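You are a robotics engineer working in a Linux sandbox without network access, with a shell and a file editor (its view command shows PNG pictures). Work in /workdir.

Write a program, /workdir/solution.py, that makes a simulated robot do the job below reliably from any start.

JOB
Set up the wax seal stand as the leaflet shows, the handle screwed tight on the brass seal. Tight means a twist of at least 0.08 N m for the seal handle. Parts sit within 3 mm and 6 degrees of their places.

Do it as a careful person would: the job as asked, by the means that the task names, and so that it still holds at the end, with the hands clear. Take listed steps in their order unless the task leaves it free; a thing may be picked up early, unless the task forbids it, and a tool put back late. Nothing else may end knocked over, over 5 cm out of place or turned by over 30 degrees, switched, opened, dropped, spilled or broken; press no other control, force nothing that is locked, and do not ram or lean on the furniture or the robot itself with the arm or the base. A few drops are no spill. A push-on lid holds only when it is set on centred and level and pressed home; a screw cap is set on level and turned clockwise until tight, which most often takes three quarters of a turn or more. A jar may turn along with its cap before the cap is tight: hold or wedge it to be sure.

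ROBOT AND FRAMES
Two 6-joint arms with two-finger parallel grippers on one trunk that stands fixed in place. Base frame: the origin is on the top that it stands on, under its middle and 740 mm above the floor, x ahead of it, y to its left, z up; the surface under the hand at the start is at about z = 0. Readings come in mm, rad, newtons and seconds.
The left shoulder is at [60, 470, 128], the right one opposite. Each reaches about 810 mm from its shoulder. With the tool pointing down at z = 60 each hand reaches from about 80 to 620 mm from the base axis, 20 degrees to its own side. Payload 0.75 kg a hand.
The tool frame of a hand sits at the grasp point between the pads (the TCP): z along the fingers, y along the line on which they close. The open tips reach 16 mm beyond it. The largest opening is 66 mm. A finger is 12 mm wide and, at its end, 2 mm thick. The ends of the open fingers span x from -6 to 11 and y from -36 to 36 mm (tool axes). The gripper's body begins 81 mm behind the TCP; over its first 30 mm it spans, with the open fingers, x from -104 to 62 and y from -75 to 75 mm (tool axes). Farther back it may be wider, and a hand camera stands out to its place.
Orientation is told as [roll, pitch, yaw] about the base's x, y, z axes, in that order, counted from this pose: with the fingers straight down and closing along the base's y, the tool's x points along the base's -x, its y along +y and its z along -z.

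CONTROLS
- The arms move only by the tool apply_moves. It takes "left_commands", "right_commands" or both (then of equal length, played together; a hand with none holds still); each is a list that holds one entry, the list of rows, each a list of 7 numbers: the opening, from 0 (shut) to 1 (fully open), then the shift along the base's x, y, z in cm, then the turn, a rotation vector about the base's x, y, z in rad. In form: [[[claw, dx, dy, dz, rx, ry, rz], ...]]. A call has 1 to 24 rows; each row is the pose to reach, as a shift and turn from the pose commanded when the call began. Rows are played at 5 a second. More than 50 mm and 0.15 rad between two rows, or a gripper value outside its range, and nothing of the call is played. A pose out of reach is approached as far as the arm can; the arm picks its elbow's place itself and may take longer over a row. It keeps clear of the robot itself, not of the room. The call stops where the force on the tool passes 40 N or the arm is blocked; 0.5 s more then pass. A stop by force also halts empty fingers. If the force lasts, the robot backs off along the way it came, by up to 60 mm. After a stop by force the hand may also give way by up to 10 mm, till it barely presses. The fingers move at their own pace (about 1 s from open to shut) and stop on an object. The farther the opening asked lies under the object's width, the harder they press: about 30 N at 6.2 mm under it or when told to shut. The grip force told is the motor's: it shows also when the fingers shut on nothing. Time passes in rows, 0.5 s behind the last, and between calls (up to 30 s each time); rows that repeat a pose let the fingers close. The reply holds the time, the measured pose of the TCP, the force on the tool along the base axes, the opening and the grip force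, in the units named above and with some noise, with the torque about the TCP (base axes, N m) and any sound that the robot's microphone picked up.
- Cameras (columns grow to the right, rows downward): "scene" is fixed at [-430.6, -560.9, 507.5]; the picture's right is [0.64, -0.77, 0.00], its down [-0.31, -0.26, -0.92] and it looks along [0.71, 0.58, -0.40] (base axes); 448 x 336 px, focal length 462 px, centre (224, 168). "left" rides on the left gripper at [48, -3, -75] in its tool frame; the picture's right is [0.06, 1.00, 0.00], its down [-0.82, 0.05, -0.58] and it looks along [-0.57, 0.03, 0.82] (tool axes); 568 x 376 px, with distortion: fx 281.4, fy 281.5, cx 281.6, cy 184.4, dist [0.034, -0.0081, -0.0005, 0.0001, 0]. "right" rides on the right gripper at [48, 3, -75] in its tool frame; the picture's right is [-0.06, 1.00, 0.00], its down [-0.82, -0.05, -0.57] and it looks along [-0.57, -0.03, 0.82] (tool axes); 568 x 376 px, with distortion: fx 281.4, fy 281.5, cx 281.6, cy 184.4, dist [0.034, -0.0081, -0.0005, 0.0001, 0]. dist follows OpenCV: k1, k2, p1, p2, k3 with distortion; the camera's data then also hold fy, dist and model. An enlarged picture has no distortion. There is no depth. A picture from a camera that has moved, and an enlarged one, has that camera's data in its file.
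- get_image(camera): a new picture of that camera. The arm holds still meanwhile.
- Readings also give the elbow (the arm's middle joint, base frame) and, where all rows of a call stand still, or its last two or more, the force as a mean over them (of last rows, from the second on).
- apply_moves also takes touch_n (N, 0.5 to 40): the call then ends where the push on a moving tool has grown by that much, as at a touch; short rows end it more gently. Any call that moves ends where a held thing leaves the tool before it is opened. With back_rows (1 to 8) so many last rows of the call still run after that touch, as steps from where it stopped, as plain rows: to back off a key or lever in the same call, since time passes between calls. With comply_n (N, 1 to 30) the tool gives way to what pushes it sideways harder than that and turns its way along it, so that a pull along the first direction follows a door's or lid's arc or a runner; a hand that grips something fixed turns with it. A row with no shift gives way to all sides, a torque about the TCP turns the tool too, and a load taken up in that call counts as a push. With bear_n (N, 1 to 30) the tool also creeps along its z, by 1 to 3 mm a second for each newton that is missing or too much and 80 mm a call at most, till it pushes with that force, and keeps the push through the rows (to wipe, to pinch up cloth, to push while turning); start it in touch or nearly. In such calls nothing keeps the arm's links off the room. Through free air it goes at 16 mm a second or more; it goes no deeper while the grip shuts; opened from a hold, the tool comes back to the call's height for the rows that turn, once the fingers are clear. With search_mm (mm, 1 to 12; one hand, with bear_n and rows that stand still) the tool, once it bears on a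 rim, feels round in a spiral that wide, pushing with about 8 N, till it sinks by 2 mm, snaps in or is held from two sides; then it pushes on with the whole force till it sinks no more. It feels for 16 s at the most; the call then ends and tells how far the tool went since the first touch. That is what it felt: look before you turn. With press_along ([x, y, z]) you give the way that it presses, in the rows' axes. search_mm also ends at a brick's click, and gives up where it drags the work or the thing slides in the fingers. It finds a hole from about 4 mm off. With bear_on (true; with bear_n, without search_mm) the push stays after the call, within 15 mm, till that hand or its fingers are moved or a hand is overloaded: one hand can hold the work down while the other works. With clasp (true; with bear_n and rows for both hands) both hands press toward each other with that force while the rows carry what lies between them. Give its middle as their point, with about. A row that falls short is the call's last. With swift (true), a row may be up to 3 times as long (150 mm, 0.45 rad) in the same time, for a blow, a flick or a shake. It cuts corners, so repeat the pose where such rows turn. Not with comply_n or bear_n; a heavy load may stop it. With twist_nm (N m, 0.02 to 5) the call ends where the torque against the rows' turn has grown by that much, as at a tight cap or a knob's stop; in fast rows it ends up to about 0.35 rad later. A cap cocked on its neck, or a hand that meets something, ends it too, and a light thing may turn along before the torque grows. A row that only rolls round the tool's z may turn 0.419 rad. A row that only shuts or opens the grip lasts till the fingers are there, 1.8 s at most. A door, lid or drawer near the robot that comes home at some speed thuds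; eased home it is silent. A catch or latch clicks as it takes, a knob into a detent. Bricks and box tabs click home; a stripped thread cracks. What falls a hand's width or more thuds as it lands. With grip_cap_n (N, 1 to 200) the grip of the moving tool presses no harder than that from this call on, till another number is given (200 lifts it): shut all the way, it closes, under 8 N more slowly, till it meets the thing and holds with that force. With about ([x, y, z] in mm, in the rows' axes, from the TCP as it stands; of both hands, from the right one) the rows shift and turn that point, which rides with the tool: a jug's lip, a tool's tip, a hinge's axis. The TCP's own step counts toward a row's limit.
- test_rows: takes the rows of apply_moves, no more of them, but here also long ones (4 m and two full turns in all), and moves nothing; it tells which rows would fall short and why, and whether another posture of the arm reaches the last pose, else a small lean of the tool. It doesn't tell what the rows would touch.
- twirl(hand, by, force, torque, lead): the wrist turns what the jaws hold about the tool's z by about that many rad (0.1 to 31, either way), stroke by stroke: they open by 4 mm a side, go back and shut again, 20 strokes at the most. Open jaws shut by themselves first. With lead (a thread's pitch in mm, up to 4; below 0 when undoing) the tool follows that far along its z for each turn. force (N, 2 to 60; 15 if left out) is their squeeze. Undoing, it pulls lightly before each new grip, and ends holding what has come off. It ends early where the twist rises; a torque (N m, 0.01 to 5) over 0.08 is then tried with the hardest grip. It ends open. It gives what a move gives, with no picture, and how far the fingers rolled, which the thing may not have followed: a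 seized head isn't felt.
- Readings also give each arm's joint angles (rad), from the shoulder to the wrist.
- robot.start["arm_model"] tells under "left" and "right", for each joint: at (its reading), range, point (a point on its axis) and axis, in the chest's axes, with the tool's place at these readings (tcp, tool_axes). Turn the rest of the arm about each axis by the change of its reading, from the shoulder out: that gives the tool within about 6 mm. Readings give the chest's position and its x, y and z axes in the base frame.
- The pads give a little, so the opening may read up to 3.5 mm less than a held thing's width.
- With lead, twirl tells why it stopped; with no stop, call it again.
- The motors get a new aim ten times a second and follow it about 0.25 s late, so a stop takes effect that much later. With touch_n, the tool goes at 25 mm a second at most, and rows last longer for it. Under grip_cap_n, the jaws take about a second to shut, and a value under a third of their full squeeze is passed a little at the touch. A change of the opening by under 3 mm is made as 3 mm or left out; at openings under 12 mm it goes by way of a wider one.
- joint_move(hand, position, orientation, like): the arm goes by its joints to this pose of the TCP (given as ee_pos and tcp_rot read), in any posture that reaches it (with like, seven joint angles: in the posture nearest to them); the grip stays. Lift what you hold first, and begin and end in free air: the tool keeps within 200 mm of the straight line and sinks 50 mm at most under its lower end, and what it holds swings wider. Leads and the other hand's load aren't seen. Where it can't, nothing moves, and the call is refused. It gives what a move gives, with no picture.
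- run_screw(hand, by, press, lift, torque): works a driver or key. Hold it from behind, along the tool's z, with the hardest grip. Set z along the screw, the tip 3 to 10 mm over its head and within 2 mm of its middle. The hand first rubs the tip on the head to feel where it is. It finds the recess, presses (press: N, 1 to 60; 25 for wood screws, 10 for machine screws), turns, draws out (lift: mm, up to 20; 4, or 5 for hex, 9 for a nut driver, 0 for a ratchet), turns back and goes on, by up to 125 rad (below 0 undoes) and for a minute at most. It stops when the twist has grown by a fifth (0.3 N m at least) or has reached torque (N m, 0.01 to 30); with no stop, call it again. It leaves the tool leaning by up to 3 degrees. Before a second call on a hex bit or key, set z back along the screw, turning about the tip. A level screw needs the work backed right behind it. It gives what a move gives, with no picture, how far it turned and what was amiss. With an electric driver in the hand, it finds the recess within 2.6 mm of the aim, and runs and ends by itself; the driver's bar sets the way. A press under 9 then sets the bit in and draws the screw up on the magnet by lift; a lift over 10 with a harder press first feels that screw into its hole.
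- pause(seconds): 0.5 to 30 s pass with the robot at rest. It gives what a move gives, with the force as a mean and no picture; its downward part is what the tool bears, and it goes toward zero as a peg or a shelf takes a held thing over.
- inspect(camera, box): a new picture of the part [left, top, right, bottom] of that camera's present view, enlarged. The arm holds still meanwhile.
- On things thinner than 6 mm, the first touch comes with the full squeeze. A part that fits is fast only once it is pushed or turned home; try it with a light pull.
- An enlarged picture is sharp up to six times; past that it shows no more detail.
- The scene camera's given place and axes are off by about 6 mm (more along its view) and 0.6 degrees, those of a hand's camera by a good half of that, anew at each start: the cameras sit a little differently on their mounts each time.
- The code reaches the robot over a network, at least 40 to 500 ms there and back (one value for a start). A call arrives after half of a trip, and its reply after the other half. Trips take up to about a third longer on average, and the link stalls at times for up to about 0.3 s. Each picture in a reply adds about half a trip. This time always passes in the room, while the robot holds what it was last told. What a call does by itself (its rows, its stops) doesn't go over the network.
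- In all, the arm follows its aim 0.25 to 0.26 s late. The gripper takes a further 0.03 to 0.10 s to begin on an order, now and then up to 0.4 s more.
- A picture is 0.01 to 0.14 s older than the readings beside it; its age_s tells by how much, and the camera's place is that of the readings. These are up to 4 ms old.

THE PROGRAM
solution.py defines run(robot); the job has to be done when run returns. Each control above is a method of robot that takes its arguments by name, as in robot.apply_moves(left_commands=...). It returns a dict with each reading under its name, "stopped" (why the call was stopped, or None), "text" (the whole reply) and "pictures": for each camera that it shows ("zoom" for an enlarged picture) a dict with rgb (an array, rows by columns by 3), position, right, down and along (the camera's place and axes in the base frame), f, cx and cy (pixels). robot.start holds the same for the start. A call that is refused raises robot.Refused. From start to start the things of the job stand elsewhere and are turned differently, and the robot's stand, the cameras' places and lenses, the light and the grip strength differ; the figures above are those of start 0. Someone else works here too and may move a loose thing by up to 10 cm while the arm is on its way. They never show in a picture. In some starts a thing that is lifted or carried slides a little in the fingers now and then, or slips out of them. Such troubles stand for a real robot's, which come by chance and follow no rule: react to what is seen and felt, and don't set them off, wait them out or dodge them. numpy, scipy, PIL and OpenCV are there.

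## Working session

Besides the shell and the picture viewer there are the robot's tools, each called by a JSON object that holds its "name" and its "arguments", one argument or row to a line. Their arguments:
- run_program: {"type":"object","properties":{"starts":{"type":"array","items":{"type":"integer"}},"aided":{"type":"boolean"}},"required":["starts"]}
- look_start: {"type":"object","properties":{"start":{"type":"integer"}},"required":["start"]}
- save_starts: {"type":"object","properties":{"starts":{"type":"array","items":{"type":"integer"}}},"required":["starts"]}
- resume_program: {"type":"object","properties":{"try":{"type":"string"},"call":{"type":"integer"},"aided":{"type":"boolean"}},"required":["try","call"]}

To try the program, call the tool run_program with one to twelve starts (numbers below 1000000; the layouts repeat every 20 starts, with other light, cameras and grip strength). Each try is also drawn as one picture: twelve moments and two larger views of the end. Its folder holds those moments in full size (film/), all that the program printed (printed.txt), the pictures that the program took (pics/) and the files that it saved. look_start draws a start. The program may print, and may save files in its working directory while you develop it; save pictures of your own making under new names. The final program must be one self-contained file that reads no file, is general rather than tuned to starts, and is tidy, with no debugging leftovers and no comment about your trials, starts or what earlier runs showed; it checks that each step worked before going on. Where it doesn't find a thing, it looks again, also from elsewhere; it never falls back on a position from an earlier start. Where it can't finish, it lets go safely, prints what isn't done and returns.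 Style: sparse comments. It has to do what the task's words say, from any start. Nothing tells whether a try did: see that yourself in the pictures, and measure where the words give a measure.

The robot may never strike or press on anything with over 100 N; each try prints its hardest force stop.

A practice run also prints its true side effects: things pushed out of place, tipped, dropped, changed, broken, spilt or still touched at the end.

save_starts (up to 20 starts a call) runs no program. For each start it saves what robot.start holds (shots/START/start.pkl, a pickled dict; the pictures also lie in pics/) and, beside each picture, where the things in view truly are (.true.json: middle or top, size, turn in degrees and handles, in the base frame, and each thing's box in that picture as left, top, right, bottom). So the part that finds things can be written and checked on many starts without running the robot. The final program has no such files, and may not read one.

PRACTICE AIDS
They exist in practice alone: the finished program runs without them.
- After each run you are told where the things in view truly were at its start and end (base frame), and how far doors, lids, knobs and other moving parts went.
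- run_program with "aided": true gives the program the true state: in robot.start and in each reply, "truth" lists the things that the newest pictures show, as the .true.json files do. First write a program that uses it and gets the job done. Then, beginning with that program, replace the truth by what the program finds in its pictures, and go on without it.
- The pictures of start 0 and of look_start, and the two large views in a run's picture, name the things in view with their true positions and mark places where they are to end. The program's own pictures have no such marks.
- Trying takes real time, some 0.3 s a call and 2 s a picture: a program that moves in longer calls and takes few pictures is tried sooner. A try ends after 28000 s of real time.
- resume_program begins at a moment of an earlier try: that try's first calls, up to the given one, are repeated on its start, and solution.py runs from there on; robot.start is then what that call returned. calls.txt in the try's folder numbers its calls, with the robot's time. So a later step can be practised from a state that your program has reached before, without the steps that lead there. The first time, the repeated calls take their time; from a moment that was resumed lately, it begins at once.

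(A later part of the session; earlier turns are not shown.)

```bash
cd /workdir && ls && wc -l src/* && cat mk.sh && cat cov.py && cat sim.py
```

```text
base.py
cal.pkl
cov.py
dp.py
dv.py
e1.py
e2.py
e3.py
e4.py
e5.py
e6.py
e7.py
ed.py
fake.py
fit0.py
kin0.py
lg.sh
log.txt
m.py
mk.sh
off.py
old
pics
plot.py
runs
sh.py
shots
sim.py
solution.py
src
start0
t1.py
t2.py
tr.sh
v
vis0.py
   103 src/a_head.py
   208 src/b_view.py
   276 src/c_arm.py
   305 src/d_parts.py
    64 src/dev_collect.py
    24 src/dev_fric.py
    40 src/dev_geo.py
    41 src/dev_ins.py
    39 src/dev_land.py
    15 src/dev_mount.py
    21 src/dev_roll.py
    23 src/dev_slip.py
    49 src/dev_twist.py
    81 src/e_room.py
   617 src/f_job.py
   102 src/z_log.py
  2008 total
#!/bin/sh
cd /workdir; cat src/a_head.py src/b_view.py src/c_arm.py src/d_parts.py src/e_room.py src/f_job.py "$@" > solution.py; python3 -c "import solution" 
from sim import *
import sim
seed=int(sys.argv[1]); rng=np.random.default_rng(seed); N=int(sys.argv[2]); names=sys.argv[3].split(',')
for p in [p for p in PARTS if p.name[:3] in names]:
  good=0; moves=0; T=time.time(); seq=[]
  for n in range(N):
    s=int(rng.integers(20)); j=make(s); k=PARTS.index(p)
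    for x in PARTS[:k]: j.places[x]=FITTINGS[x].goal; j.seated[x]=j.places[x]
    p0=j.places[p](p.middle[None])[0]
    rest=p.rests[0] if len(sys.argv)<5 else p.rests[1+n%(len(p.rests)-1)]
    while True:
        a=rng.uniform(0,6.3); xy=p0[:2]+rng.uniform(0,100)*np.array([np.cos(a),np.sin(a)]); yaw=rng.uniform(0,360)
        q=put(p,xy,yaw,rest); blocks=[b for b in j.room(j.arms[0],p) if b not in GROUND]
        if gap(q(p.body),blocks).min()>10 and xy[0]<150 and xy[0]-j.arms[0].cal[18]>40: break
    j.places[p]=q; t=time.time(); out,ok=play(j,[p]); good+=ok; seq.append(out[5:10])
    if not ok or '(' in out: print(s,'base',-j.arms[0].cal[18:20],'at',xy.round(),round(yaw),'tilt %.0f'%(tilt(q)/DEG),'gap %.0f'%gap(q(p.body),blocks).min(),out[:70],'%.0f'%(time.time()-t),flush=True)
  print('==',p.name,good,'/',N,' '.join(seq),'%.0f s'%((time.time()-T)/N))
# offline dry run of the planning, without physics or pictures
from off import *
import json
rng=np.random.default_rng(0)
def follow(a,path,*x,**k):
    a.q=np.array(path[-1],float); a.n+=1
def grip(a,o,**k):
    a.opening=float(np.clip(o,0,66)); a.width=a.opening if o else FITTINGS[J.cur].width
class V: fixed=True
Arm.follow=follow; Arm.grip=grip; Arm.look=lambda a,b=None:V(); Arm.fix=lambda a,v:v; Arm.zoom=lambda a,v,p:v
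Job.notice=lambda j,v:False; Part.measure=Part.follow=lambda p,v,g,*a,**k:(g,1); Job.check_hold=lambda j,a,f=False:None
Shape.fit=lambda s,v,g,*a,**k:(g,1 if a[0][0]<1 else 0)
def search(j,part,near=None):
    if part is SPOON and part in j.places and abs(j.places[part].R[2,0])>.5:
        x=j.places[part].R[:,0]; j.places[part]=part.laid(part.rests[0],near[:2],np.degrees(np.arctan2(x[1],x[0]))); return
    j.searches+=1
    if j.searches>3: raise Lost('no plan for '+part.name)
Job.search=search
Part.marked=lambda p,v,q:1
def tighten(j): j.tight=True
Job.tighten=tighten
NM={'tea light':TEA_LIGHT,'wax stove':STOVE,'melting spoon':SPOON,'brass seal':SEAL,'seal handle':HANDLE}
def make(s):
    class R: pass
    r=R(); r.start=pickle.load(open('shots/%d/start.pkl'%s,'rb')); j=Job(r); T={}
    for c in ('left','right','scene'):
        for t in json.load(open('shots/%d/pics/000_%s.true.json'%(s,c)))['things']: T[t['name']]=t
    o=np.array(T['marble stand']['centre'])*[1,1,0]
    for a in j.arms: a.cal[18:21]=-o; a.n=0
    for n,p in NM.items():
        t=T.get(n,dict(centre=o+[-60,170,0],yaw=0)); j.places[p]=put(p,(np.array(t['centre'])-o)[:2],t['yaw']+180*(p in (SPOON,HANDLE)),p.rests[0])
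    j.searches=0
    return j
def put(p,xy,yaw,rest):
    q=p.laid(rest,xy,yaw); return p.laid(rest,2*np.array(xy)-q(p.middle[None])[0,:2],yaw)
def play(j,parts=PARTS):
    global J; J=j; out=''
    for a in j.arms: j.park(a)
    for p in parts:
        j.cur=p; out+=' '+p.name[:3]+':'
        for k in range(8):
            try:
                j.move(p); out+=j.carrier.side[0].upper() if p in j.seated else j.carrier.side[0]
                if p in j.seated: break
            except Lost as e: return out+' LOST '+str(e),False
            except Trouble as e:
                out+='(%s)'%str(e)[9:20]; j.failures[j.choice[0]][j.choice[1]]+=1
                try: j.empty_hands()
                except Trouble as e: return out+' STUCK '+str(e),False
        else: return out+' FAIL',False
    return out,True
if __name__=='__main__':
    for s in map(int,sys.argv[1:]):
        t=time.time(); print(s,play(make(s))[0],'%.0f'%(time.time()-t),flush=True)
```

```bash
cd /workdir && cat src/a_head.py src/b_view.py
```

```text
"""Sets up the wax seal stand: tea light, stove, spoon, brass seal, screwed-on handle.

All geometry is in mm in the stand's frame: the origin lies on the table under the round
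pocket and y points to the spoon's fork. The hand cameras find their true pose from the
mat's grid, and these fixes calibrate the arms as the job goes on.
"""
import copy
from contextlib import suppress
from functools import cached_property, reduce

import cv2
import numpy as np
from scipy.optimize import least_squares
from scipy.spatial.transform import Rotation

X, Y, Z = np.eye(3)
DEG = np.pi / 180
DOWN = np.diag([-1.0, 1.0, -1.0])

MAT_Z = 8.0
MAT_MID = np.array([20.0, 0.0])
MAT_HALF = np.array([120.0, 260.0])
BOLD_LINES = np.array([4, 1])
STAND_Z = 30.0
POCKET_Z = 23.0
STAND_HALF = np.array([40.0, 96.0])


class Trouble(Exception):
    """A step did not work."""


class Blocked(Trouble):
    """A move was not begun, as something is in its way."""


class Lost(Trouble):
    """A part is nowhere to be seen, or out of reach."""


def check(stopped):
    if stopped:
        raise Trouble("a move was stopped: %s" % stopped)


def norm(v):
    return np.linalg.norm(v, axis=-1)


def unit(v):
    return v / np.maximum(norm(v), 1e-9)[..., None]


def rot(v):
    v = np.array(v, float)
    return Rotation.from_rotvec(v.reshape(-1, 3)).as_matrix().reshape(v.shape + (3,))


def rotvec(R):
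    return Rotation.from_matrix(R.reshape(-1, 3, 3).copy()).as_rotvec().reshape(R.shape[:-1])


def angle(a, b):
    return np.arccos(np.clip((unit(a) * unit(b)).sum(-1), -1, 1))


def facing(yaw, lean=0.0):
    """Tool axes with the camera looking toward yaw; lean tips its view toward the vertical."""
    return rot(Z * yaw) @ rot(Y * lean) @ DOWN


class Pose:
    """A rigid pose, or an array of them."""

    def __init__(self, p=(0, 0, 0), R=np.eye(3)):
        self.p, self.R = np.array(p, float), np.array(R, float)

    def __matmul__(self, other):
        return Pose(self.p + (self.R @ other.p[..., None])[..., 0], self.R @ other.R)

    def __getitem__(self, i):
        return Pose(self.p[i], self.R[i])

    def __call__(self, points):
        return points @ np.swapaxes(self.R, -1, -2) + self.p[..., None, :]

    def inv(self):
        Rt = np.swapaxes(self.R, -1, -2)
        return Pose(-(Rt @ self.p[..., None])[..., 0], Rt)

    def moved(self, shift=(0, 0, 0), turn=(0, 0, 0)):
        return Pose(self.p + shift, rot(turn) @ self.R)

    def to(self, other):
        """Shift and rotation vector that lead to the other pose."""
        turn = rotvec(other.R @ np.swapaxes(self.R, -1, -2))
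        return np.concatenate([other.p - self.p, turn], -1)

    @staticmethod
    def stack(poses):
        return Pose([a.p for a in poses], [a.R for a in poses])



GREY, PALE, WOOD, GOLD, COPPER, BROWN, WAX, DARK = range(8)
# Each colour as a line in the plane of log(red / green) and log(green / blue).
HUES = np.array([[[-0.04, -0.04], [0.06, 0.06]], [[0, 0.02], [0.08, 0.13]], [[0.14, 0.27], [0.26, 0.45]],
                 [[0.02, 0.5], [0.36, 1.05]], [[0.45, 0.42], [0.8, 0.78]], [[0.22, 0.06], [0.58, 0.23]],
                 [[0.6, 0.01], [1.4, -0.22]]], np.float32)
class View:
    """One picture with its camera. `hidden` marks what the fingers cover."""

    def __init__(self, pic):
        self.picture, self.rgb = pic, np.asarray(pic["rgb"], np.float32)
        self.h, self.w = self.rgb.shape[:2]
        self.f = pic["f"]
        self.K = np.array([[self.f, 0, pic["cx"] - 0.5], [0, pic.get("fy", self.f), pic["cy"] - 0.5], [0, 0, 1]])
        self.dist = np.array(pic.get("dist", np.zeros(5)), float)
        u, _, vt = np.linalg.svd(np.array([pic["right"], pic["down"], pic["along"]]).T)
        self.cam = Pose(pic["position"], u @ vt)
        self.hidden = np.zeros((self.h, self.w), np.uint8)
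        self.fixed, self.frame = False, Pose()
        self.grey = np.ones(3)

    @cached_property
    def colours(self):
        """How far each pixel belongs to each of the HUES."""
        log = np.log((cv2.GaussianBlur(self.rgb, (0, 0), 0.8) + 4) / self.grey).astype(np.float32)
        hue = np.stack([log[..., 0] - log[..., 1], log[..., 1] - log[..., 2]], -1)
        near = []
        for a, b in HUES:
            t = np.clip((hue - a) @ (b - a) / ((b - a) @ (b - a)), 0, 1)
            near.append(1 / (1 + (norm(hue - a - t[..., None] * (b - a)) / 0.05) ** 4))
        near = np.stack(near, -1)
        bright = np.clip((log.mean(2) - np.log(np.percentile(self.rgb, 97))) / 0.15 + 3.3, 0, 1)
        near[..., PALE] *= bright
        near[..., GREY] *= 1 - bright
        near /= near.sum(-1, keepdims=True) + 0.003
        near[..., GOLD] = np.maximum(near[..., GOLD], 0.4 * (self.rgb[..., :2].min(2) > 246))
        dark = np.clip((50 - self.rgb.max(2)) / 20 + 0.5, 0, 1)[..., None]
        return np.concatenate([near * (1 - 0.5 * dark), dark], -1).astype(np.float32)

    @cached_property
    def tones(self):
        """The picture with its contrasts evened out, for finding edges."""
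        root = np.sqrt(cv2.GaussianBlur(self.rgb, (0, 0), 0.7) + 8)
        return 2 * root - root.mean(2, keepdims=True)

    def within(self, frame):
        view = copy.copy(self)
        view.cam, view.frame = frame.inv() @ self.cam, frame
        return view

    def project(self, points):
        c = (points - self.cam.p) @ self.cam.R
        depth = np.maximum(c[..., 2], 1.0)
        x, y = c[..., 0] / depth, c[..., 1] / depth
        k1, k2, p1, p2 = self.dist[:4]
        r2 = np.minimum(x * x + y * y, 3)
        g = 1 + k1 * r2 + k2 * r2 * r2
        u = x * g + 2 * p1 * x * y + p2 * (r2 + 2 * x * x)
        v = y * g + 2 * p2 * x * y + p1 * (r2 + 2 * y * y)
        return np.stack([u, v], -1) * np.diag(self.K)[:2] + self.K[:2, 2]

    def rays(self, uv):
        xy = cv2.undistortPoints(np.array(uv, float).reshape(-1, 1, 2), self.K, self.dist)
        return np.c_[xy.reshape(-1, 2), np.ones(len(xy))]

    def on_level(self, uv, z):
        d = self.rays(uv) @ self.cam.R.T
        return self.cam.p + d * ((z - self.cam.p[2]) / np.minimum(d[:, 2], -1e-3))[:, None]

    def pick(self, image, uv):
        u = np.clip(uv[..., 0] + 0.5, 0, self.w - 1).astype(int)
        return image[np.clip(uv[..., 1] + 0.5, 0, self.h - 1).astype(int), u]

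    def sample(self, image, uv):
        u, v = np.clip(uv[..., 0], 0, self.w - 1.001), np.clip(uv[..., 1], 0, self.h - 1.001)
        i, j = v.astype(int), u.astype(int)
        a, b = (v - i)[..., None], (u - j)[..., None]
        return ((1 - a) * ((1 - b) * image[i, j] + b * image[i, j + 1])
                + a * ((1 - b) * image[i + 1, j] + b * image[i + 1, j + 1]))

    def shows(self, uv):
        inside = (uv > 2).all(-1) & (uv < [self.w - 3, self.h - 3]).all(-1)
        return inside & (self.pick(self.hidden, uv) == 0)

    def cover(self, points, margin):
        hull = cv2.convexHull(np.clip(self.project(points), -5000, 5000).astype(np.int32))
        cv2.fillConvexPoly(self.hidden, hull, 1)
        cv2.polylines(self.hidden, [hull], True, 1, 2 * margin + 1)


def grid_lines(view, anywhere):
    """Pixels on thin bright lines of a grey ground: place, direction across, strength."""
    g = cv2.GaussianBlur(np.log(view.rgb.mean(2) + 12), (0, 0), 1.3)
    gy, gx = np.gradient(g)
    gxy, gxx = np.gradient(gx)
    gyy = np.gradient(gy)[0]
    spread = np.hypot((gxx - gyy) / 2, gxy)
    peak = spread - (gxx + gyy) / 2
    a = np.arctan2(-2 * gxy, gyy - gxx) / 2
    off = (gx * np.cos(a) + gy * np.sin(a)) / np.maximum(peak, 1e-9)
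    calm = cv2.dilate(np.hypot(gx, gy), np.ones((7, 7), np.uint8)) < 0.09
    soft = cv2.GaussianBlur(view.rgb, (0, 0), 1.5)
    grey = (np.ptp(soft, axis=2) < 0.36 * soft.max(2)) & (soft.mean(2) > 25)
    line = (np.abs(off) < 0.6) & (peak > 0.0015) & (np.abs(2 * spread - peak) < 0.45 * peak)
    v, u = np.nonzero(line & calm & grey)
    if len(u) == 0:
        return np.zeros((0, 2)), np.zeros((0, 2)), np.zeros(0)
    across = np.c_[np.cos(a[v, u]), np.sin(a[v, u])]
    uv = np.c_[u, v] + across * off[v, u, None]
    ground = view.on_level(uv, MAT_Z)
    ray = ground - view.cam.p
    keep = view.shows(uv) & (-10 * view.f * ray[:, 2] > 6.5 * norm(ray) ** 2)
    if not anywhere:
        keep &= (np.abs(ground[:, :2] - MAT_MID) < MAT_HALF - 8).all(1)
        for level in (ground, view.on_level(uv, STAND_Z)):
            keep &= (np.abs(level[:, :2]) > STAND_HALF + 1).any(1)
    return uv[keep], across[keep], peak[v, u][keep]


def fit_grid(rays, planes, weight, cam, turn_sd, height_span):
    """Camera pose, up to whole cells, that lays the line pixels on the 10 mm grid."""
    R = cam.R
    for tol in (0.15, 0.1, 0.07, 0.05, 0.05):
        n = planes @ R.T
        crossing = (np.abs(n[:, 1]) > np.abs(n[:, 0])).astype(int)
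        along = np.eye(3)[1 - crossing]
        miss, J = (n * along).sum(1), np.cross(n, along)
        w = weight / (1 + (miss / tol) ** 2) ** 2 / 0.15 ** 2
        pull = (J.T * w) @ miss + rotvec(R @ cam.R.T) / turn_sd ** 2
        R = rot(-np.linalg.solve((J.T * w) @ J + np.eye(3) / turn_sd ** 2, pull)) @ R
    weight = weight * (np.abs(miss) < 0.15)
    rows, height = np.arange(len(rays)), cam.p[2] - MAT_Z
    d = rays @ R.T
    slope = d[:, :2] / -d[:, 2:]
    far = norm(slope - np.median(slope, 0)) * height
    heights = height + np.arange(-height_span, height_span + 0.1, 0.5)
    wave = np.exp(0.2j * np.pi * heights[:, None] * slope[rows, crossing]) * weight / (1 + (far / 70) ** 2)
    wave = np.stack([wave[:, crossing == k].sum(1) for k in (0, 1)], 1)
    best = np.argmax(np.abs(wave).sum(1))
    p = np.r_[-np.angle(wave[best]) / (0.2 * np.pi), heights[best] + MAT_Z]
    p[:2] += 10 * np.round((cam.p[:2] - p[:2]) / 10)
    for reach, tol in ((50, 2), (70, 1.5), (100, 1.2), (150, 1), (300, 0.7), (300, 0.5), (300, 0.4)):
        d = rays @ R.T
        d *= ((MAT_Z - p[2]) / d[:, 2])[:, None]
        at = (p + d)[rows, crossing]
        miss = (at + 5) % 10 - 5
        g = np.eye(3)[crossing] - np.outer(d[rows, crossing] / d[:, 2], Z)
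        J = np.c_[g, np.cross(d, g)]
        w = weight / (1 + (miss / tol) ** 2) ** 2 / (1 + (far / reach) ** 4) / norm(g) ** 2
        info = (J.T * w) @ J + np.diag([0.01] * 3 + [1000] * 3)
        step = np.linalg.solve(info, -(J.T * w) @ miss)
        p, R = p + step[:3], rot(step[3:]) @ R
    good = (np.abs(miss) < 0.6) & (weight > 0)
    share = min((weight * good)[crossing == k].sum() / (weight[crossing == k].sum() + 12) for k in (0, 1))
    return share, Pose(p, R), np.linalg.inv(info) * 0.5, good, crossing, np.round(at / 10).astype(int)


def fix_on_mat(view, rough, anywhere=False):
    """True camera pose and its covariance from the mat's grid, or None."""
    uv, across, strength = grid_lines(view, anywhere)
    if len(uv) < 150:
        return None
    rays = view.rays(uv)
    planes = unit(np.cross(rays, view.rays(uv + across[:, ::-1] * [1, -1])))
    weight = np.minimum(strength / np.percentile(strength, 80), 1)
    tries = [np.zeros(3)] + ([0.04 * X, -0.04 * X, 0.04 * Y, -0.04 * Y] if rough else [])
    turn_sd, span = (0.04, 25) if rough else (0.004, 5)
    fits = [fit_grid(rays, planes, weight, view.cam.moved(turn=t), turn_sd, span) for t in tries]
    share, cam, cov, good, crossing, number = max(fits, key=lambda fit: fit[0])
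    if share < 0.6:
        return None
    if rough:
        for k in (0, 1):
            sets = [strength[good & (crossing == k) & (number % 5 == j)] for j in range(5)]
            bold = np.array([s.sum() / (len(s) + 3) for s in sets])
            if bold.max() < 1.2 * np.sort(bold)[-2]:
                return None
            cam.p[k] += 10 * (BOLD_LINES[k] - bold.argmax())
            cam.p[k] += 50 * np.round((view.cam.p[k] - cam.p[k]) / 50)
    elif norm(cam.p - view.cam.p) > 4 or norm(view.cam.to(cam)[3:]) > 1.5 * DEG:
        return None
    return cam, cov




def mat_colour(view, otherwise):
    """The colour cast of the picture, from the grey of the mat."""
    cells = np.mgrid[-90:131:8, -250:251:8].reshape(2, -1).T
    cells = cells[(np.abs(cells) > STAND_HALF + 20).any(1)]
    uv = view.project(np.c_[cells, np.full(len(cells), MAT_Z)])
    rgb = view.pick(view.rgb, uv[view.shows(uv)]) + 4
    rgb = rgb[np.ptp(rgb, axis=1) < 0.3 * rgb.max(1)]
    return np.median(rgb / rgb.mean(1, keepdims=True), 0) * [1.015, 1, 0.985] if len(rgb) > 40 else otherwise


def stand_offset(view):
    """Where the stand's origin lies, in whole 50 mm squares, in a view that is fixed on the grid only."""
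    cells = np.mgrid[-125:170:10, -295:300:10].reshape(2, -1).T
    kind = (np.abs(cells - MAT_MID) < MAT_HALF).all(1) * 1 + (np.abs(cells) < STAND_HALF).all(1)
    offsets = np.mgrid[0:551:50, -350:351:50, 0:1].reshape(3, -1).T
    uv = view.project(np.c_[cells, np.array([0, MAT_Z, STAND_Z])[kind]] + offsets[:, None])
    soft = cv2.GaussianBlur(view.rgb, (0, 0), 2)
    log = np.log(soft / np.median(view.pick(soft, grid_lines(view, True)[0]), 0) + 0.02)
    seen = np.where(log[..., 0] - log[..., 2] > 0.28, 0, np.where(log.mean(2) > 0.35, 2, 1))
    score = (np.where(view.pick(seen, uv) == kind, 1, -1) * view.shows(uv) * np.where(kind == 2, 3, 1)).sum(1)
    second, best = np.argsort(score)[-2:]
    return offsets[best] if score[best] > max(score[second] + 40, 250) else None
```

```bash
cd /workdir && cat src/c_arm.py src/e_room.py
```

```text
JOINTS = [0, 1, 3, 4, 5, 6]
# Joint offsets, sag of the joints, camera mount (shift, turn), base (shift, yaw).
CAL_MEAN = np.r_[np.zeros(6), np.array([0, 0, 0.3, -0.8, -0.7, 0]) * DEG, np.zeros(10)]
CAL_SD = np.r_[np.array([1.5, 1, 1, 3, 2, 3, 0.01, 0.4, 0.8, 0.7, 0.5, 0.01]) * DEG,
               [3.5] * 3, [0.4 * DEG] * 3, 15, 15, 0.5, 1.5 * DEG]
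PLAY = np.array([0.18, 0.9, 0.4, 0.2, 0.3, 0.2]) * DEG
FULL_OPENING = 66.0
# Cuts through a finger: z, x from, x to, y from, y to (y counted from the pad's face).
FINGER = np.array([[16, -1.6, 8.4, 0, 1.5], [8, -2.9, 10, 0, 5], [0, -4.3, 11.6, 0, 8.6], [-12, -6.3, 13.9, 0, 14],
                   [-25, -9, 17, 0, 20], [-42, -13, 21, 0, 28], [-60, -18, 28, 0, 28]])
# The gripper's body as balls: x, y, z, radius.
BODY = np.array([[-6, y, -95, 36] for y in (-58, -29, 0, 29, 58)]
                + [[50, 0, -86, 20], [-92, 0, -120, 42], [-55, 0, -125, 28], [0, 0, -150, 50], [0, 0, -200, 50]], float)


def finger_points(width, cuts=FINGER):
    one = np.array([[x, y, c[0]] for c in cuts for x in (c[1], (c[1] + c[2]) / 2, c[2]) for y in c[3:]])
    return [(one + Y * width / 2) * [1, side, 1] for side in (1, -1)]


class Arm:
    """One arm: calibrated kinematics, its camera, and moves that allow for joint friction."""

    def __init__(self, robot, side):
        self.robot, self.side = robot, side
        self.sign = 1 if side == "left" else -1
        start = robot.start
        model = start["arm_model"][side]
        chest = Pose(start["chest position"], np.array(start["chest axes"]).T)
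        self.q_ref = np.array(model["at"])[JOINTS]
        self.points = chest(np.array(model["point"])[JOINTS])
        self.axes = unit(np.array(model["axis"])[JOINTS]) @ chest.R.T
        self.limits = np.array(model["range"])[JOINTS]
        self.tool_ref = chest @ Pose(model["tcp"], rot(rotvec(np.array(model["tool_axes"]).T)))
        self.cal, self.cal_mean, self.cal_sd = CAL_MEAN.copy(), CAL_MEAN.copy(), CAL_SD.copy()
        self.fixes, self.grey = [], np.ones(3)
        self.lag, self.play = np.zeros(6), PLAY.copy()
        self.opening, self.spindle = FULL_OPENING, -Z
        self.read(start)
        self.mount = self.chain(self.q)[0].inv() @ View(start["pictures"][side]).cam

    def chain(self, q):
        """Uncalibrated tool pose with the joints' axes and places, in the base frame."""
        turns = rot(self.axes * (q - self.q_ref)[..., None])
        frame = Pose(np.zeros(q.shape[:-1] + (3,)), np.broadcast_to(np.eye(3), q.shape[:-1] + (3, 3)))
        axes, points = [], []
        for j, at in enumerate(self.points):
            axes.append(frame.R @ self.axes[j])
            points.append(frame.R @ at + frame.p)
            frame = frame @ Pose(at - turns[..., j, :, :] @ at, turns[..., j, :, :])
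        return frame @ self.tool_ref, np.stack(axes, -2), np.stack(points, -2)

    def joints_for(self, pose, q, steps=25):
        for _ in range(steps):
            tool, axes, points = self.chain(q)
            miss = tool.to(pose) * [1, 1, 1, 200, 200, 200]
            if np.abs(miss).max() < 0.005:
                break
            Jt = np.concatenate([np.cross(axes, tool.p[..., None, :] - points), 200 * axes], -1)
            step = np.linalg.solve(Jt @ np.swapaxes(Jt, -1, -2) + 20 * np.eye(6), Jt @ miss[..., None])[..., 0]
            q = q + step / np.maximum(np.abs(step).max(-1, keepdims=True) / 0.6, 1)
        return q, norm(miss) < 0.5

    def errors(self, q, cal):
        tool, axes, points = self.chain(q)
        hand, forearm = (tool.p + points[..., 4, :]) / 2, (points[..., 2, :] + points[..., 4, :]) / 2
        mass = np.stack([forearm] * 2 + [hand] * 4, -2)
        return cal[:6] + cal[6:12] * (axes * np.cross(mass - points, -Z)).sum(-1) / 300

    def base(self, cal=None):
        cal = self.cal if cal is None else cal
        return Pose(cal[18:21], rot(Z * cal[21]))

    def camera_mount(self, cal=None):
        cal = self.cal if cal is None else cal
        return Pose(cal[12:15], rot(cal[15:18])) @ self.mount

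    def tool(self, q=None, cal=None):
        """True pose of the TCP."""
        q, cal = self.q if q is None else q, self.cal if cal is None else cal
        return self.base(cal) @ self.chain(q + self.errors(q, cal))[0]

    def solve(self, pose, near=None):
        """Joint readings that give the true pose, and whether the arm can take them."""
        pose = self.base().inv() @ pose
        if near is None:
            wrist = pose.p - 200 * pose.R[..., 2] - self.points[0]
            q = np.zeros(pose.p.shape[:-1] + (6,)) + [0, 0.4, 1.3, 0, 1.4, 0]
            q[..., 0] = np.arctan2(wrist[..., 1], wrist[..., 0]) * self.axes[0, 2]
            tool, axes, _ = self.chain(q)
            q[..., 5] = (tool.to(pose)[..., 3:] * axes[..., 5, :]).sum(-1)
        else:
            q = np.zeros(pose.p.shape[:-1] + (6,)) + near
        q, ok = self.joints_for(pose, q)
        q = q - self.errors(q - self.cal[:6], self.cal)
        low, high = self.limits[:, 0] + 0.07, self.limits[:, 1] - 0.07
        low[2:5], high[3] = (0.5, -2, 0.2), 2
        if near is None:
            q[..., 5] = (q[..., 5] + np.pi) % (2 * np.pi) - np.pi
        else:
            low, high = np.minimum(low, near - 0.04), np.maximum(high, near + 0.04)
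        return q, ok & ((q > low) & (q < high)).all(-1)

    def calibrate(self):
        qs = np.array([fix[0] for fix in self.fixes])
        cams = Pose.stack([fix[1] for fix in self.fixes])
        white = []
        for age, (_, _, cov) in enumerate(self.fixes[::-1]):
            slack = np.array([0.3] * 3 + [0.07 * DEG] * 3) * (0.3, 0.6, 1, 1.5)[min(age, 3)]
            white.insert(0, np.linalg.cholesky(np.linalg.inv(cov + np.diag(slack ** 2))).T)
        white = np.array(white)

        def misfit(x):
            cal = self.cal_mean + x * self.cal_sd
            miss = (white @ cams.to(self.tool(qs, cal) @ self.camera_mount(cal))[..., None])[..., 0]
            return np.r_[(miss / (1 + (norm(miss) / 6) ** 2)[:, None] ** 0.25).ravel(), x]

        x = least_squares(misfit, (self.cal - self.cal_mean) / self.cal_sd, max_nfev=10).x
        self.cal = self.cal_mean + x * self.cal_sd

    def look(self, box=None):
        if box is None:
            view = View(self.robot.get_image(camera=self.side)["pictures"][self.side])
        else:
            view = View(self.robot.inspect(camera=self.side, box=box)["pictures"]["zoom"])
        view.q, view.width, view.grey = self.q, self.width, self.grey
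        self.place_view(view)
        return view

    def place_view(self, view):
        view.tool = self.tool(view.q)
        view.cam = view.tool @ self.camera_mount()
        view.hidden[:] = 0
        margin = 9 if self.cal_sd[12] > 1 else 1
        for piece in finger_points(view.width, FINGER[:6]):
            view.cover(view.tool(piece), int(margin * view.f / 90))

    def fix(self, view):
        """Calibrates the arm with the view, if that shows enough of the mat."""
        fix = fix_on_mat(view, False) if len(self.fixes) > 2 else None
        fix = fix or fix_on_mat(view, True)
        if fix and len(self.fixes) > 2 and norm(fix[0].p - view.cam.p) > 12:
            fix = None
        if fix:
            self.fixes = self.fixes[-39:] + [(view.q, *fix)]
            self.calibrate()
            self.place_view(view)
            view.fixed = True
            view.grey = self.grey = 0.6 * self.grey + 0.4 * mat_colour(view, self.grey)
        return view

    def find_fingers(self, views):
        """Corrects the camera's place on the hand by where the open fingertips show."""
        brightest = np.max([view.rgb for view in views], axis=0)
        view = View({**views[0].picture, "rgb": brightest * 80 / np.percentile(brightest.max(2), 70)})
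        view.cam = self.camera_mount()
        tips, share = FINGERTIPS.fit([view], Pose(), [5, 5, 5, 0.001, 0.001, 0.001], (6, 5, 4, 3, 2, 1.4, 1, 0.7, 0.5))
        if share > 0.4:
            self.cal[12:15] = self.cal_mean[12:15] = self.cal[12:15] - tips.p
            self.cal_sd[12:15] = 0.15
            self.calibrate()
        return share > 0.4

    def zoom(self, view, points):
        """An enlarged picture of these points, from where the view was taken."""
        uv, size = view.project(points), np.array([view.w, view.h])
        half = size * np.clip((np.ptp(uv, axis=0) / size).max() / 2 + 0.04, 0.09, 0.5)
        middle = np.clip((uv.min(0) + uv.max(0)) / 2, half, size - half)
        return self.look([int(edge) for edge in np.r_[middle - half, middle + half]])

    def read(self, reply):
        side = self.side
        axes = Rotation.from_euler("xyz", reply[side + "_tcp_rot"]).as_matrix() @ DOWN
        rough = np.array(reply[side + "_joint angles"])[JOINTS]
        self.q = self.joints_for(Pose(reply[side + "_ee_pos"], axes), rough)[0]
        self.width = reply[side + "_grip_width"]
        self.force, self.twist = np.array(reply[side + "_ft_force"]), reply[side + "_torque"][2]
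        self.reply = reply

    def send(self, start, poses, **options):
        rows = [[self.opening / FULL_OPENING, *(step[:3] / 10), *step[3:]] for step in map(start.to, poses)]
        rows = [[float(value) for value in row] for row in rows]
        self.read(self.robot.apply_moves(**{self.side + "_commands": [rows]}, **options))
        self.spindle = rot(rows[-1][4:]) @ self.spindle
        return self.reply["stopped"]

    def anchor(self):
        """Commands a known pose, so that `spindle` is the very axis about which only the wrist turns."""
        pose = self.chain(self.q)[0].moved(8 * Z)
        angles = Rotation.from_matrix(pose.R @ DOWN).as_euler("xyz")
        self.read(self.robot.joint_move(hand=self.side, position=pose.p.tolist(), orientation=angles.tolist(),
                                        like=self.reply[self.side + "_joint angles"]))
        self.spindle, self.lag = pose.R[:, 2], np.zeros(6)
        return self.reply["stopped"]

    def roll(self, turn, step=0.25, **options):
        """Turns the wrist alone; seen from above, a positive turn is clockwise."""
        turns = np.linspace(0, turn, int(abs(turn) / step) + 2)[1:]
        self.lag[5] = np.sign(turn) * self.play[5]
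        return self.send(Pose(), [Pose(R=rot(self.spindle * a)) for a in [*turns, turn, turn]], **options)

    def bear_down(self):
        """Lets the joints tend downward, short of moving, so that a shaken hand does not creep up."""
        step = self.solve(self.tool().moved(-Z), self.q)[0] - self.q
        lag = 0.7 * self.play * np.clip(3 * step / np.abs(step).max(), -1, 1)
        lag[5] = self.lag[5]
        poses = self.chain(self.q + np.array([self.lag, lag]))[0]
        self.lag = lag
        return self.send(poses[0], [poses[1]] * 2)

    def bears_twist(self, least):
        """Whether the wrist keeps up at least this torque, taken over several readings."""
        twists = [self.twist]
        while len(twists) < 4 and np.mean(twists) > least:
            self.read(self.robot.pause(seconds=0.5))
            twists.append(self.twist)
        return np.mean(twists) > least

    def follow(self, path, pace=30.0, **options):
        """Runs through joint waypoints, leading each joint by its play. Returns why it stopped."""
        q0, lag0 = self.q.copy(), self.lag.copy()
        aims, lag, last = [q0 + lag0], lag0, q0
        for q in path:
            lag = np.clip(lag + 10 * (q - last), -self.play, self.play)
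            probes = self.chain(np.linspace(aims[-1], q + lag, 9))[0]
            steps = 8 * probes[:-1].to(probes[1:])
            turn = max(norm(steps[:, 3:]).max(), np.abs(q + lag - aims[-1]).max())
            count = int(max(norm(steps[:, :3]).max() / pace, turn / 0.13)) + 1
            aims += list(np.linspace(aims[-1], q + lag, count + 1)[1:])
            last = q
        poses = self.chain(np.array(aims + [aims[-1]]))[0]
        stopped = None
        for i in range(0, len(aims), 24):
            stopped = self.send(poses[i], [poses[k] for k in range(i + 1, min(i + 24, len(aims)) + 1)], **options)
            if stopped:
                self.lag = np.zeros(6)
                return stopped
        went = self.q - q0
        behind = aims[-1] - self.q
        sliding = (np.abs(went) > 0.4 * DEG) & (went * lag > 0)
        turned = sliding & (lag * lag0 < -0.9 * self.play ** 2)
        if len(aims) < 4 and np.abs(went).max() < 6 * DEG and not options:
            seen = np.clip(np.abs(behind - lag0) / 2, 0.5 * PLAY, 2 * PLAY)
            self.play = np.where(turned, 0.6 * self.play + 0.4 * seen, self.play)
        self.lag = np.where(sliding, np.sign(lag) * self.play, np.clip(behind, -self.play, self.play))
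        return None

    def straight(self, pose, pace=20.0, **options):
        here = self.tool()
        step = here.to(pose)
        count = int(max(norm(step[:3]) / 20, norm(step[3:]) / 0.12)) + 1
        path, q = [], self.q
        for k in range(1, count + 1):
            q, _ = self.solve(here.moved(step[:3] * k / count, step[3:] * k / count), q)
            path.append(q)
        if norm(self.tool(q).to(pose)[:3]) > 3:
            raise Trouble("a pose is out of reach")
        return self.follow(path, pace, **options)

    def settle(self, pose, tolerance, tries=4):
        """Corrects the tool's place until it lies within the tolerances along x, y and z."""
        for _ in range(tries):
            before = self.tool().p
            miss = pose.p - before
            if (np.abs(miss) < tolerance).all():
                break
            check(self.straight(pose))
            if miss[2] < -1.5 and self.tool().p[2] - before[2] > miss[2] / 4 and self.force[2] > 16:
                self.straight(self.tool().moved(-2 * miss))
                raise Trouble("the fingers met something")

    def grip(self, opening, **options):
        self.opening = float(np.clip(opening, 0, FULL_OPENING))
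        return self.send(Pose(), [Pose()] * 2, **options)


class Block:
    """An obstacle: a box whose edges along its own z are rounded."""

    def __init__(self, middle, half, rounding=0.0, R=np.eye(3)):
        self.pose, self.half, self.rounding = Pose(middle, R), np.array(half, float), rounding

    def at(self, pose):
        pose = pose @ self.pose
        return Block(pose.p, self.half, self.rounding, pose.R)

    def distance(self, points):
        d = np.abs((points - self.pose.p) @ self.pose.R) - self.half
        flat = d[..., :2] + self.rounding
        side = norm(np.maximum(flat, 0)) + np.minimum(flat.max(-1), 0) - self.rounding
        return np.hypot(np.maximum(side, 0), np.maximum(d[..., 2], 0)) + np.minimum(np.maximum(side, d[..., 2]), 0)


def drum(middle, radius, half_length, R=np.eye(3)):
    return Block(middle, [radius, radius, half_length], radius, R)


GROUND = [Block([0, 0, -100], [2000, 2000, 100]), Block([*MAT_MID, 0], [*MAT_HALF, MAT_Z])]
STAND = Block([0, 0, 0], [*STAND_HALF, STAND_Z])
FORK = [drum([0, 78, 50], 5, 25), Block([0, 78, 80], [11, 4, 7])]
PEG_AND_REST = [drum([-28, -218, 9], 4.5, 10), Block([-56, 234, 10], [14, 5, 10])]
# The leaflet leans back from somewhere behind the mat; all that room is kept out of.
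LEAFLET = Block(np.array([160, 0, 0]) + rot(Y * 23 * DEG) @ [150, 0, 140], [150, 600, 170], R=rot(Y * 23 * DEG))
# The trunk and the shoulders, in the base frame.
ROBOT = [drum([8, 0, 0], 52, 58), drum([8, 0, 0], 36, 120), drum([-15, 0, 0], 35, 500)]
ROBOT += [drum([60, y, 0], radius, height) for y in (470, -470) for radius, height in ((105, 40), (75, 170))]
# How far an arm may lean out past its own base; there is a wall on the right.
ELBOW_ROOM = {"left": 120, "right": 55}
LOW_PARTS = Block([0, 0, 0], [600, 600, 36])
BULK = {TEA_LIGHT: [drum([0, 0, 8], 19, 8)],
        STOVE: [drum([0, 0, 26.5], 29, 26.5)],
        SPOON: [drum([0, 0, -6], 17.6, 6.5), Block([30, 0, 0], [16, 2, 2]), drum([75, 0, 0], 6.3, 30, rot(Y * 90 * DEG))],
        SEAL: [Block([0, 0, 8.5], [12, 12, 8.5]), drum([0, 0, 21], 4, 4)],
        HANDLE: [drum([0, 0, 18], 8, 18), drum([0, 0, 52], 13, 17)]}


def ground_level(points, margin=0.0):
    """Height of table, mat, stand or pocket under the points; the margin shrinks what is raised."""
    xy = points[..., :2]
    on_mat, on_stand = (np.abs(xy - MAT_MID) < MAT_HALF - margin).all(-1), (np.abs(xy) < STAND_HALF - margin).all(-1)
    in_pocket = (norm(xy) < 19.65 + margin) | (np.abs(xy - SQUARE_POCKET[:2]) < 12.5 + margin).all(-1)
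    return np.select([in_pocket, on_stand, on_mat], [POCKET_Z, STAND_Z, MAT_Z], 0.0)


def gap(points, blocks):
    return reduce(np.minimum, (block.distance(points) for block in blocks))


def hand_balls(width):
    fingers = np.concatenate(finger_points(width))
    return np.r_[np.c_[fingers, np.zeros(len(fingers))], BODY]


def arm_balls(arm, q):
    """Middles of balls along the forearm and the hand, for keeping the arms apart."""
    tool, _, joints = arm.chain(q)
    elbow, wrist = joints[..., 2, :], joints[..., 4, :]
    forearm = np.stack([elbow + (wrist - elbow) * k for k in (0, 0.25, 0.5, 0.75)], -2)
    return arm.base()(forearm), arm.base()(tool(np.r_[BODY[:, :3], [[0, 0, -45], [0, 0, -10]]]))


def clearance(arm, q, blocks, width, other=None, load=None):
    """Least gap between the arm (with a load of points in the tool's frame) and its surroundings."""
    balls = hand_balls(width)
    if load is not None:
        balls = np.r_[balls, np.c_[load, np.zeros(len(load))]]
    forearm, hand = arm_balls(arm, q)
    mine = np.concatenate([forearm, hand], -2)
    beyond_base = arm.sign * (mine[..., 1] - arm.base()(arm.points)[1, 1])
    least = np.min([(gap(arm.tool(q)(balls[:, :3]), blocks) - balls[:, 3]).min(-1),
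                    gap(forearm, blocks).min(-1) - 45, ELBOW_ROOM[arm.side] - beyond_base.max(-1)], axis=0)
    if other is not None:
        theirs = np.concatenate(arm_balls(other, other.q))
        least = np.minimum(least, norm(mine[..., None, :] - theirs).min((-1, -2)) - 100)
    return least
```

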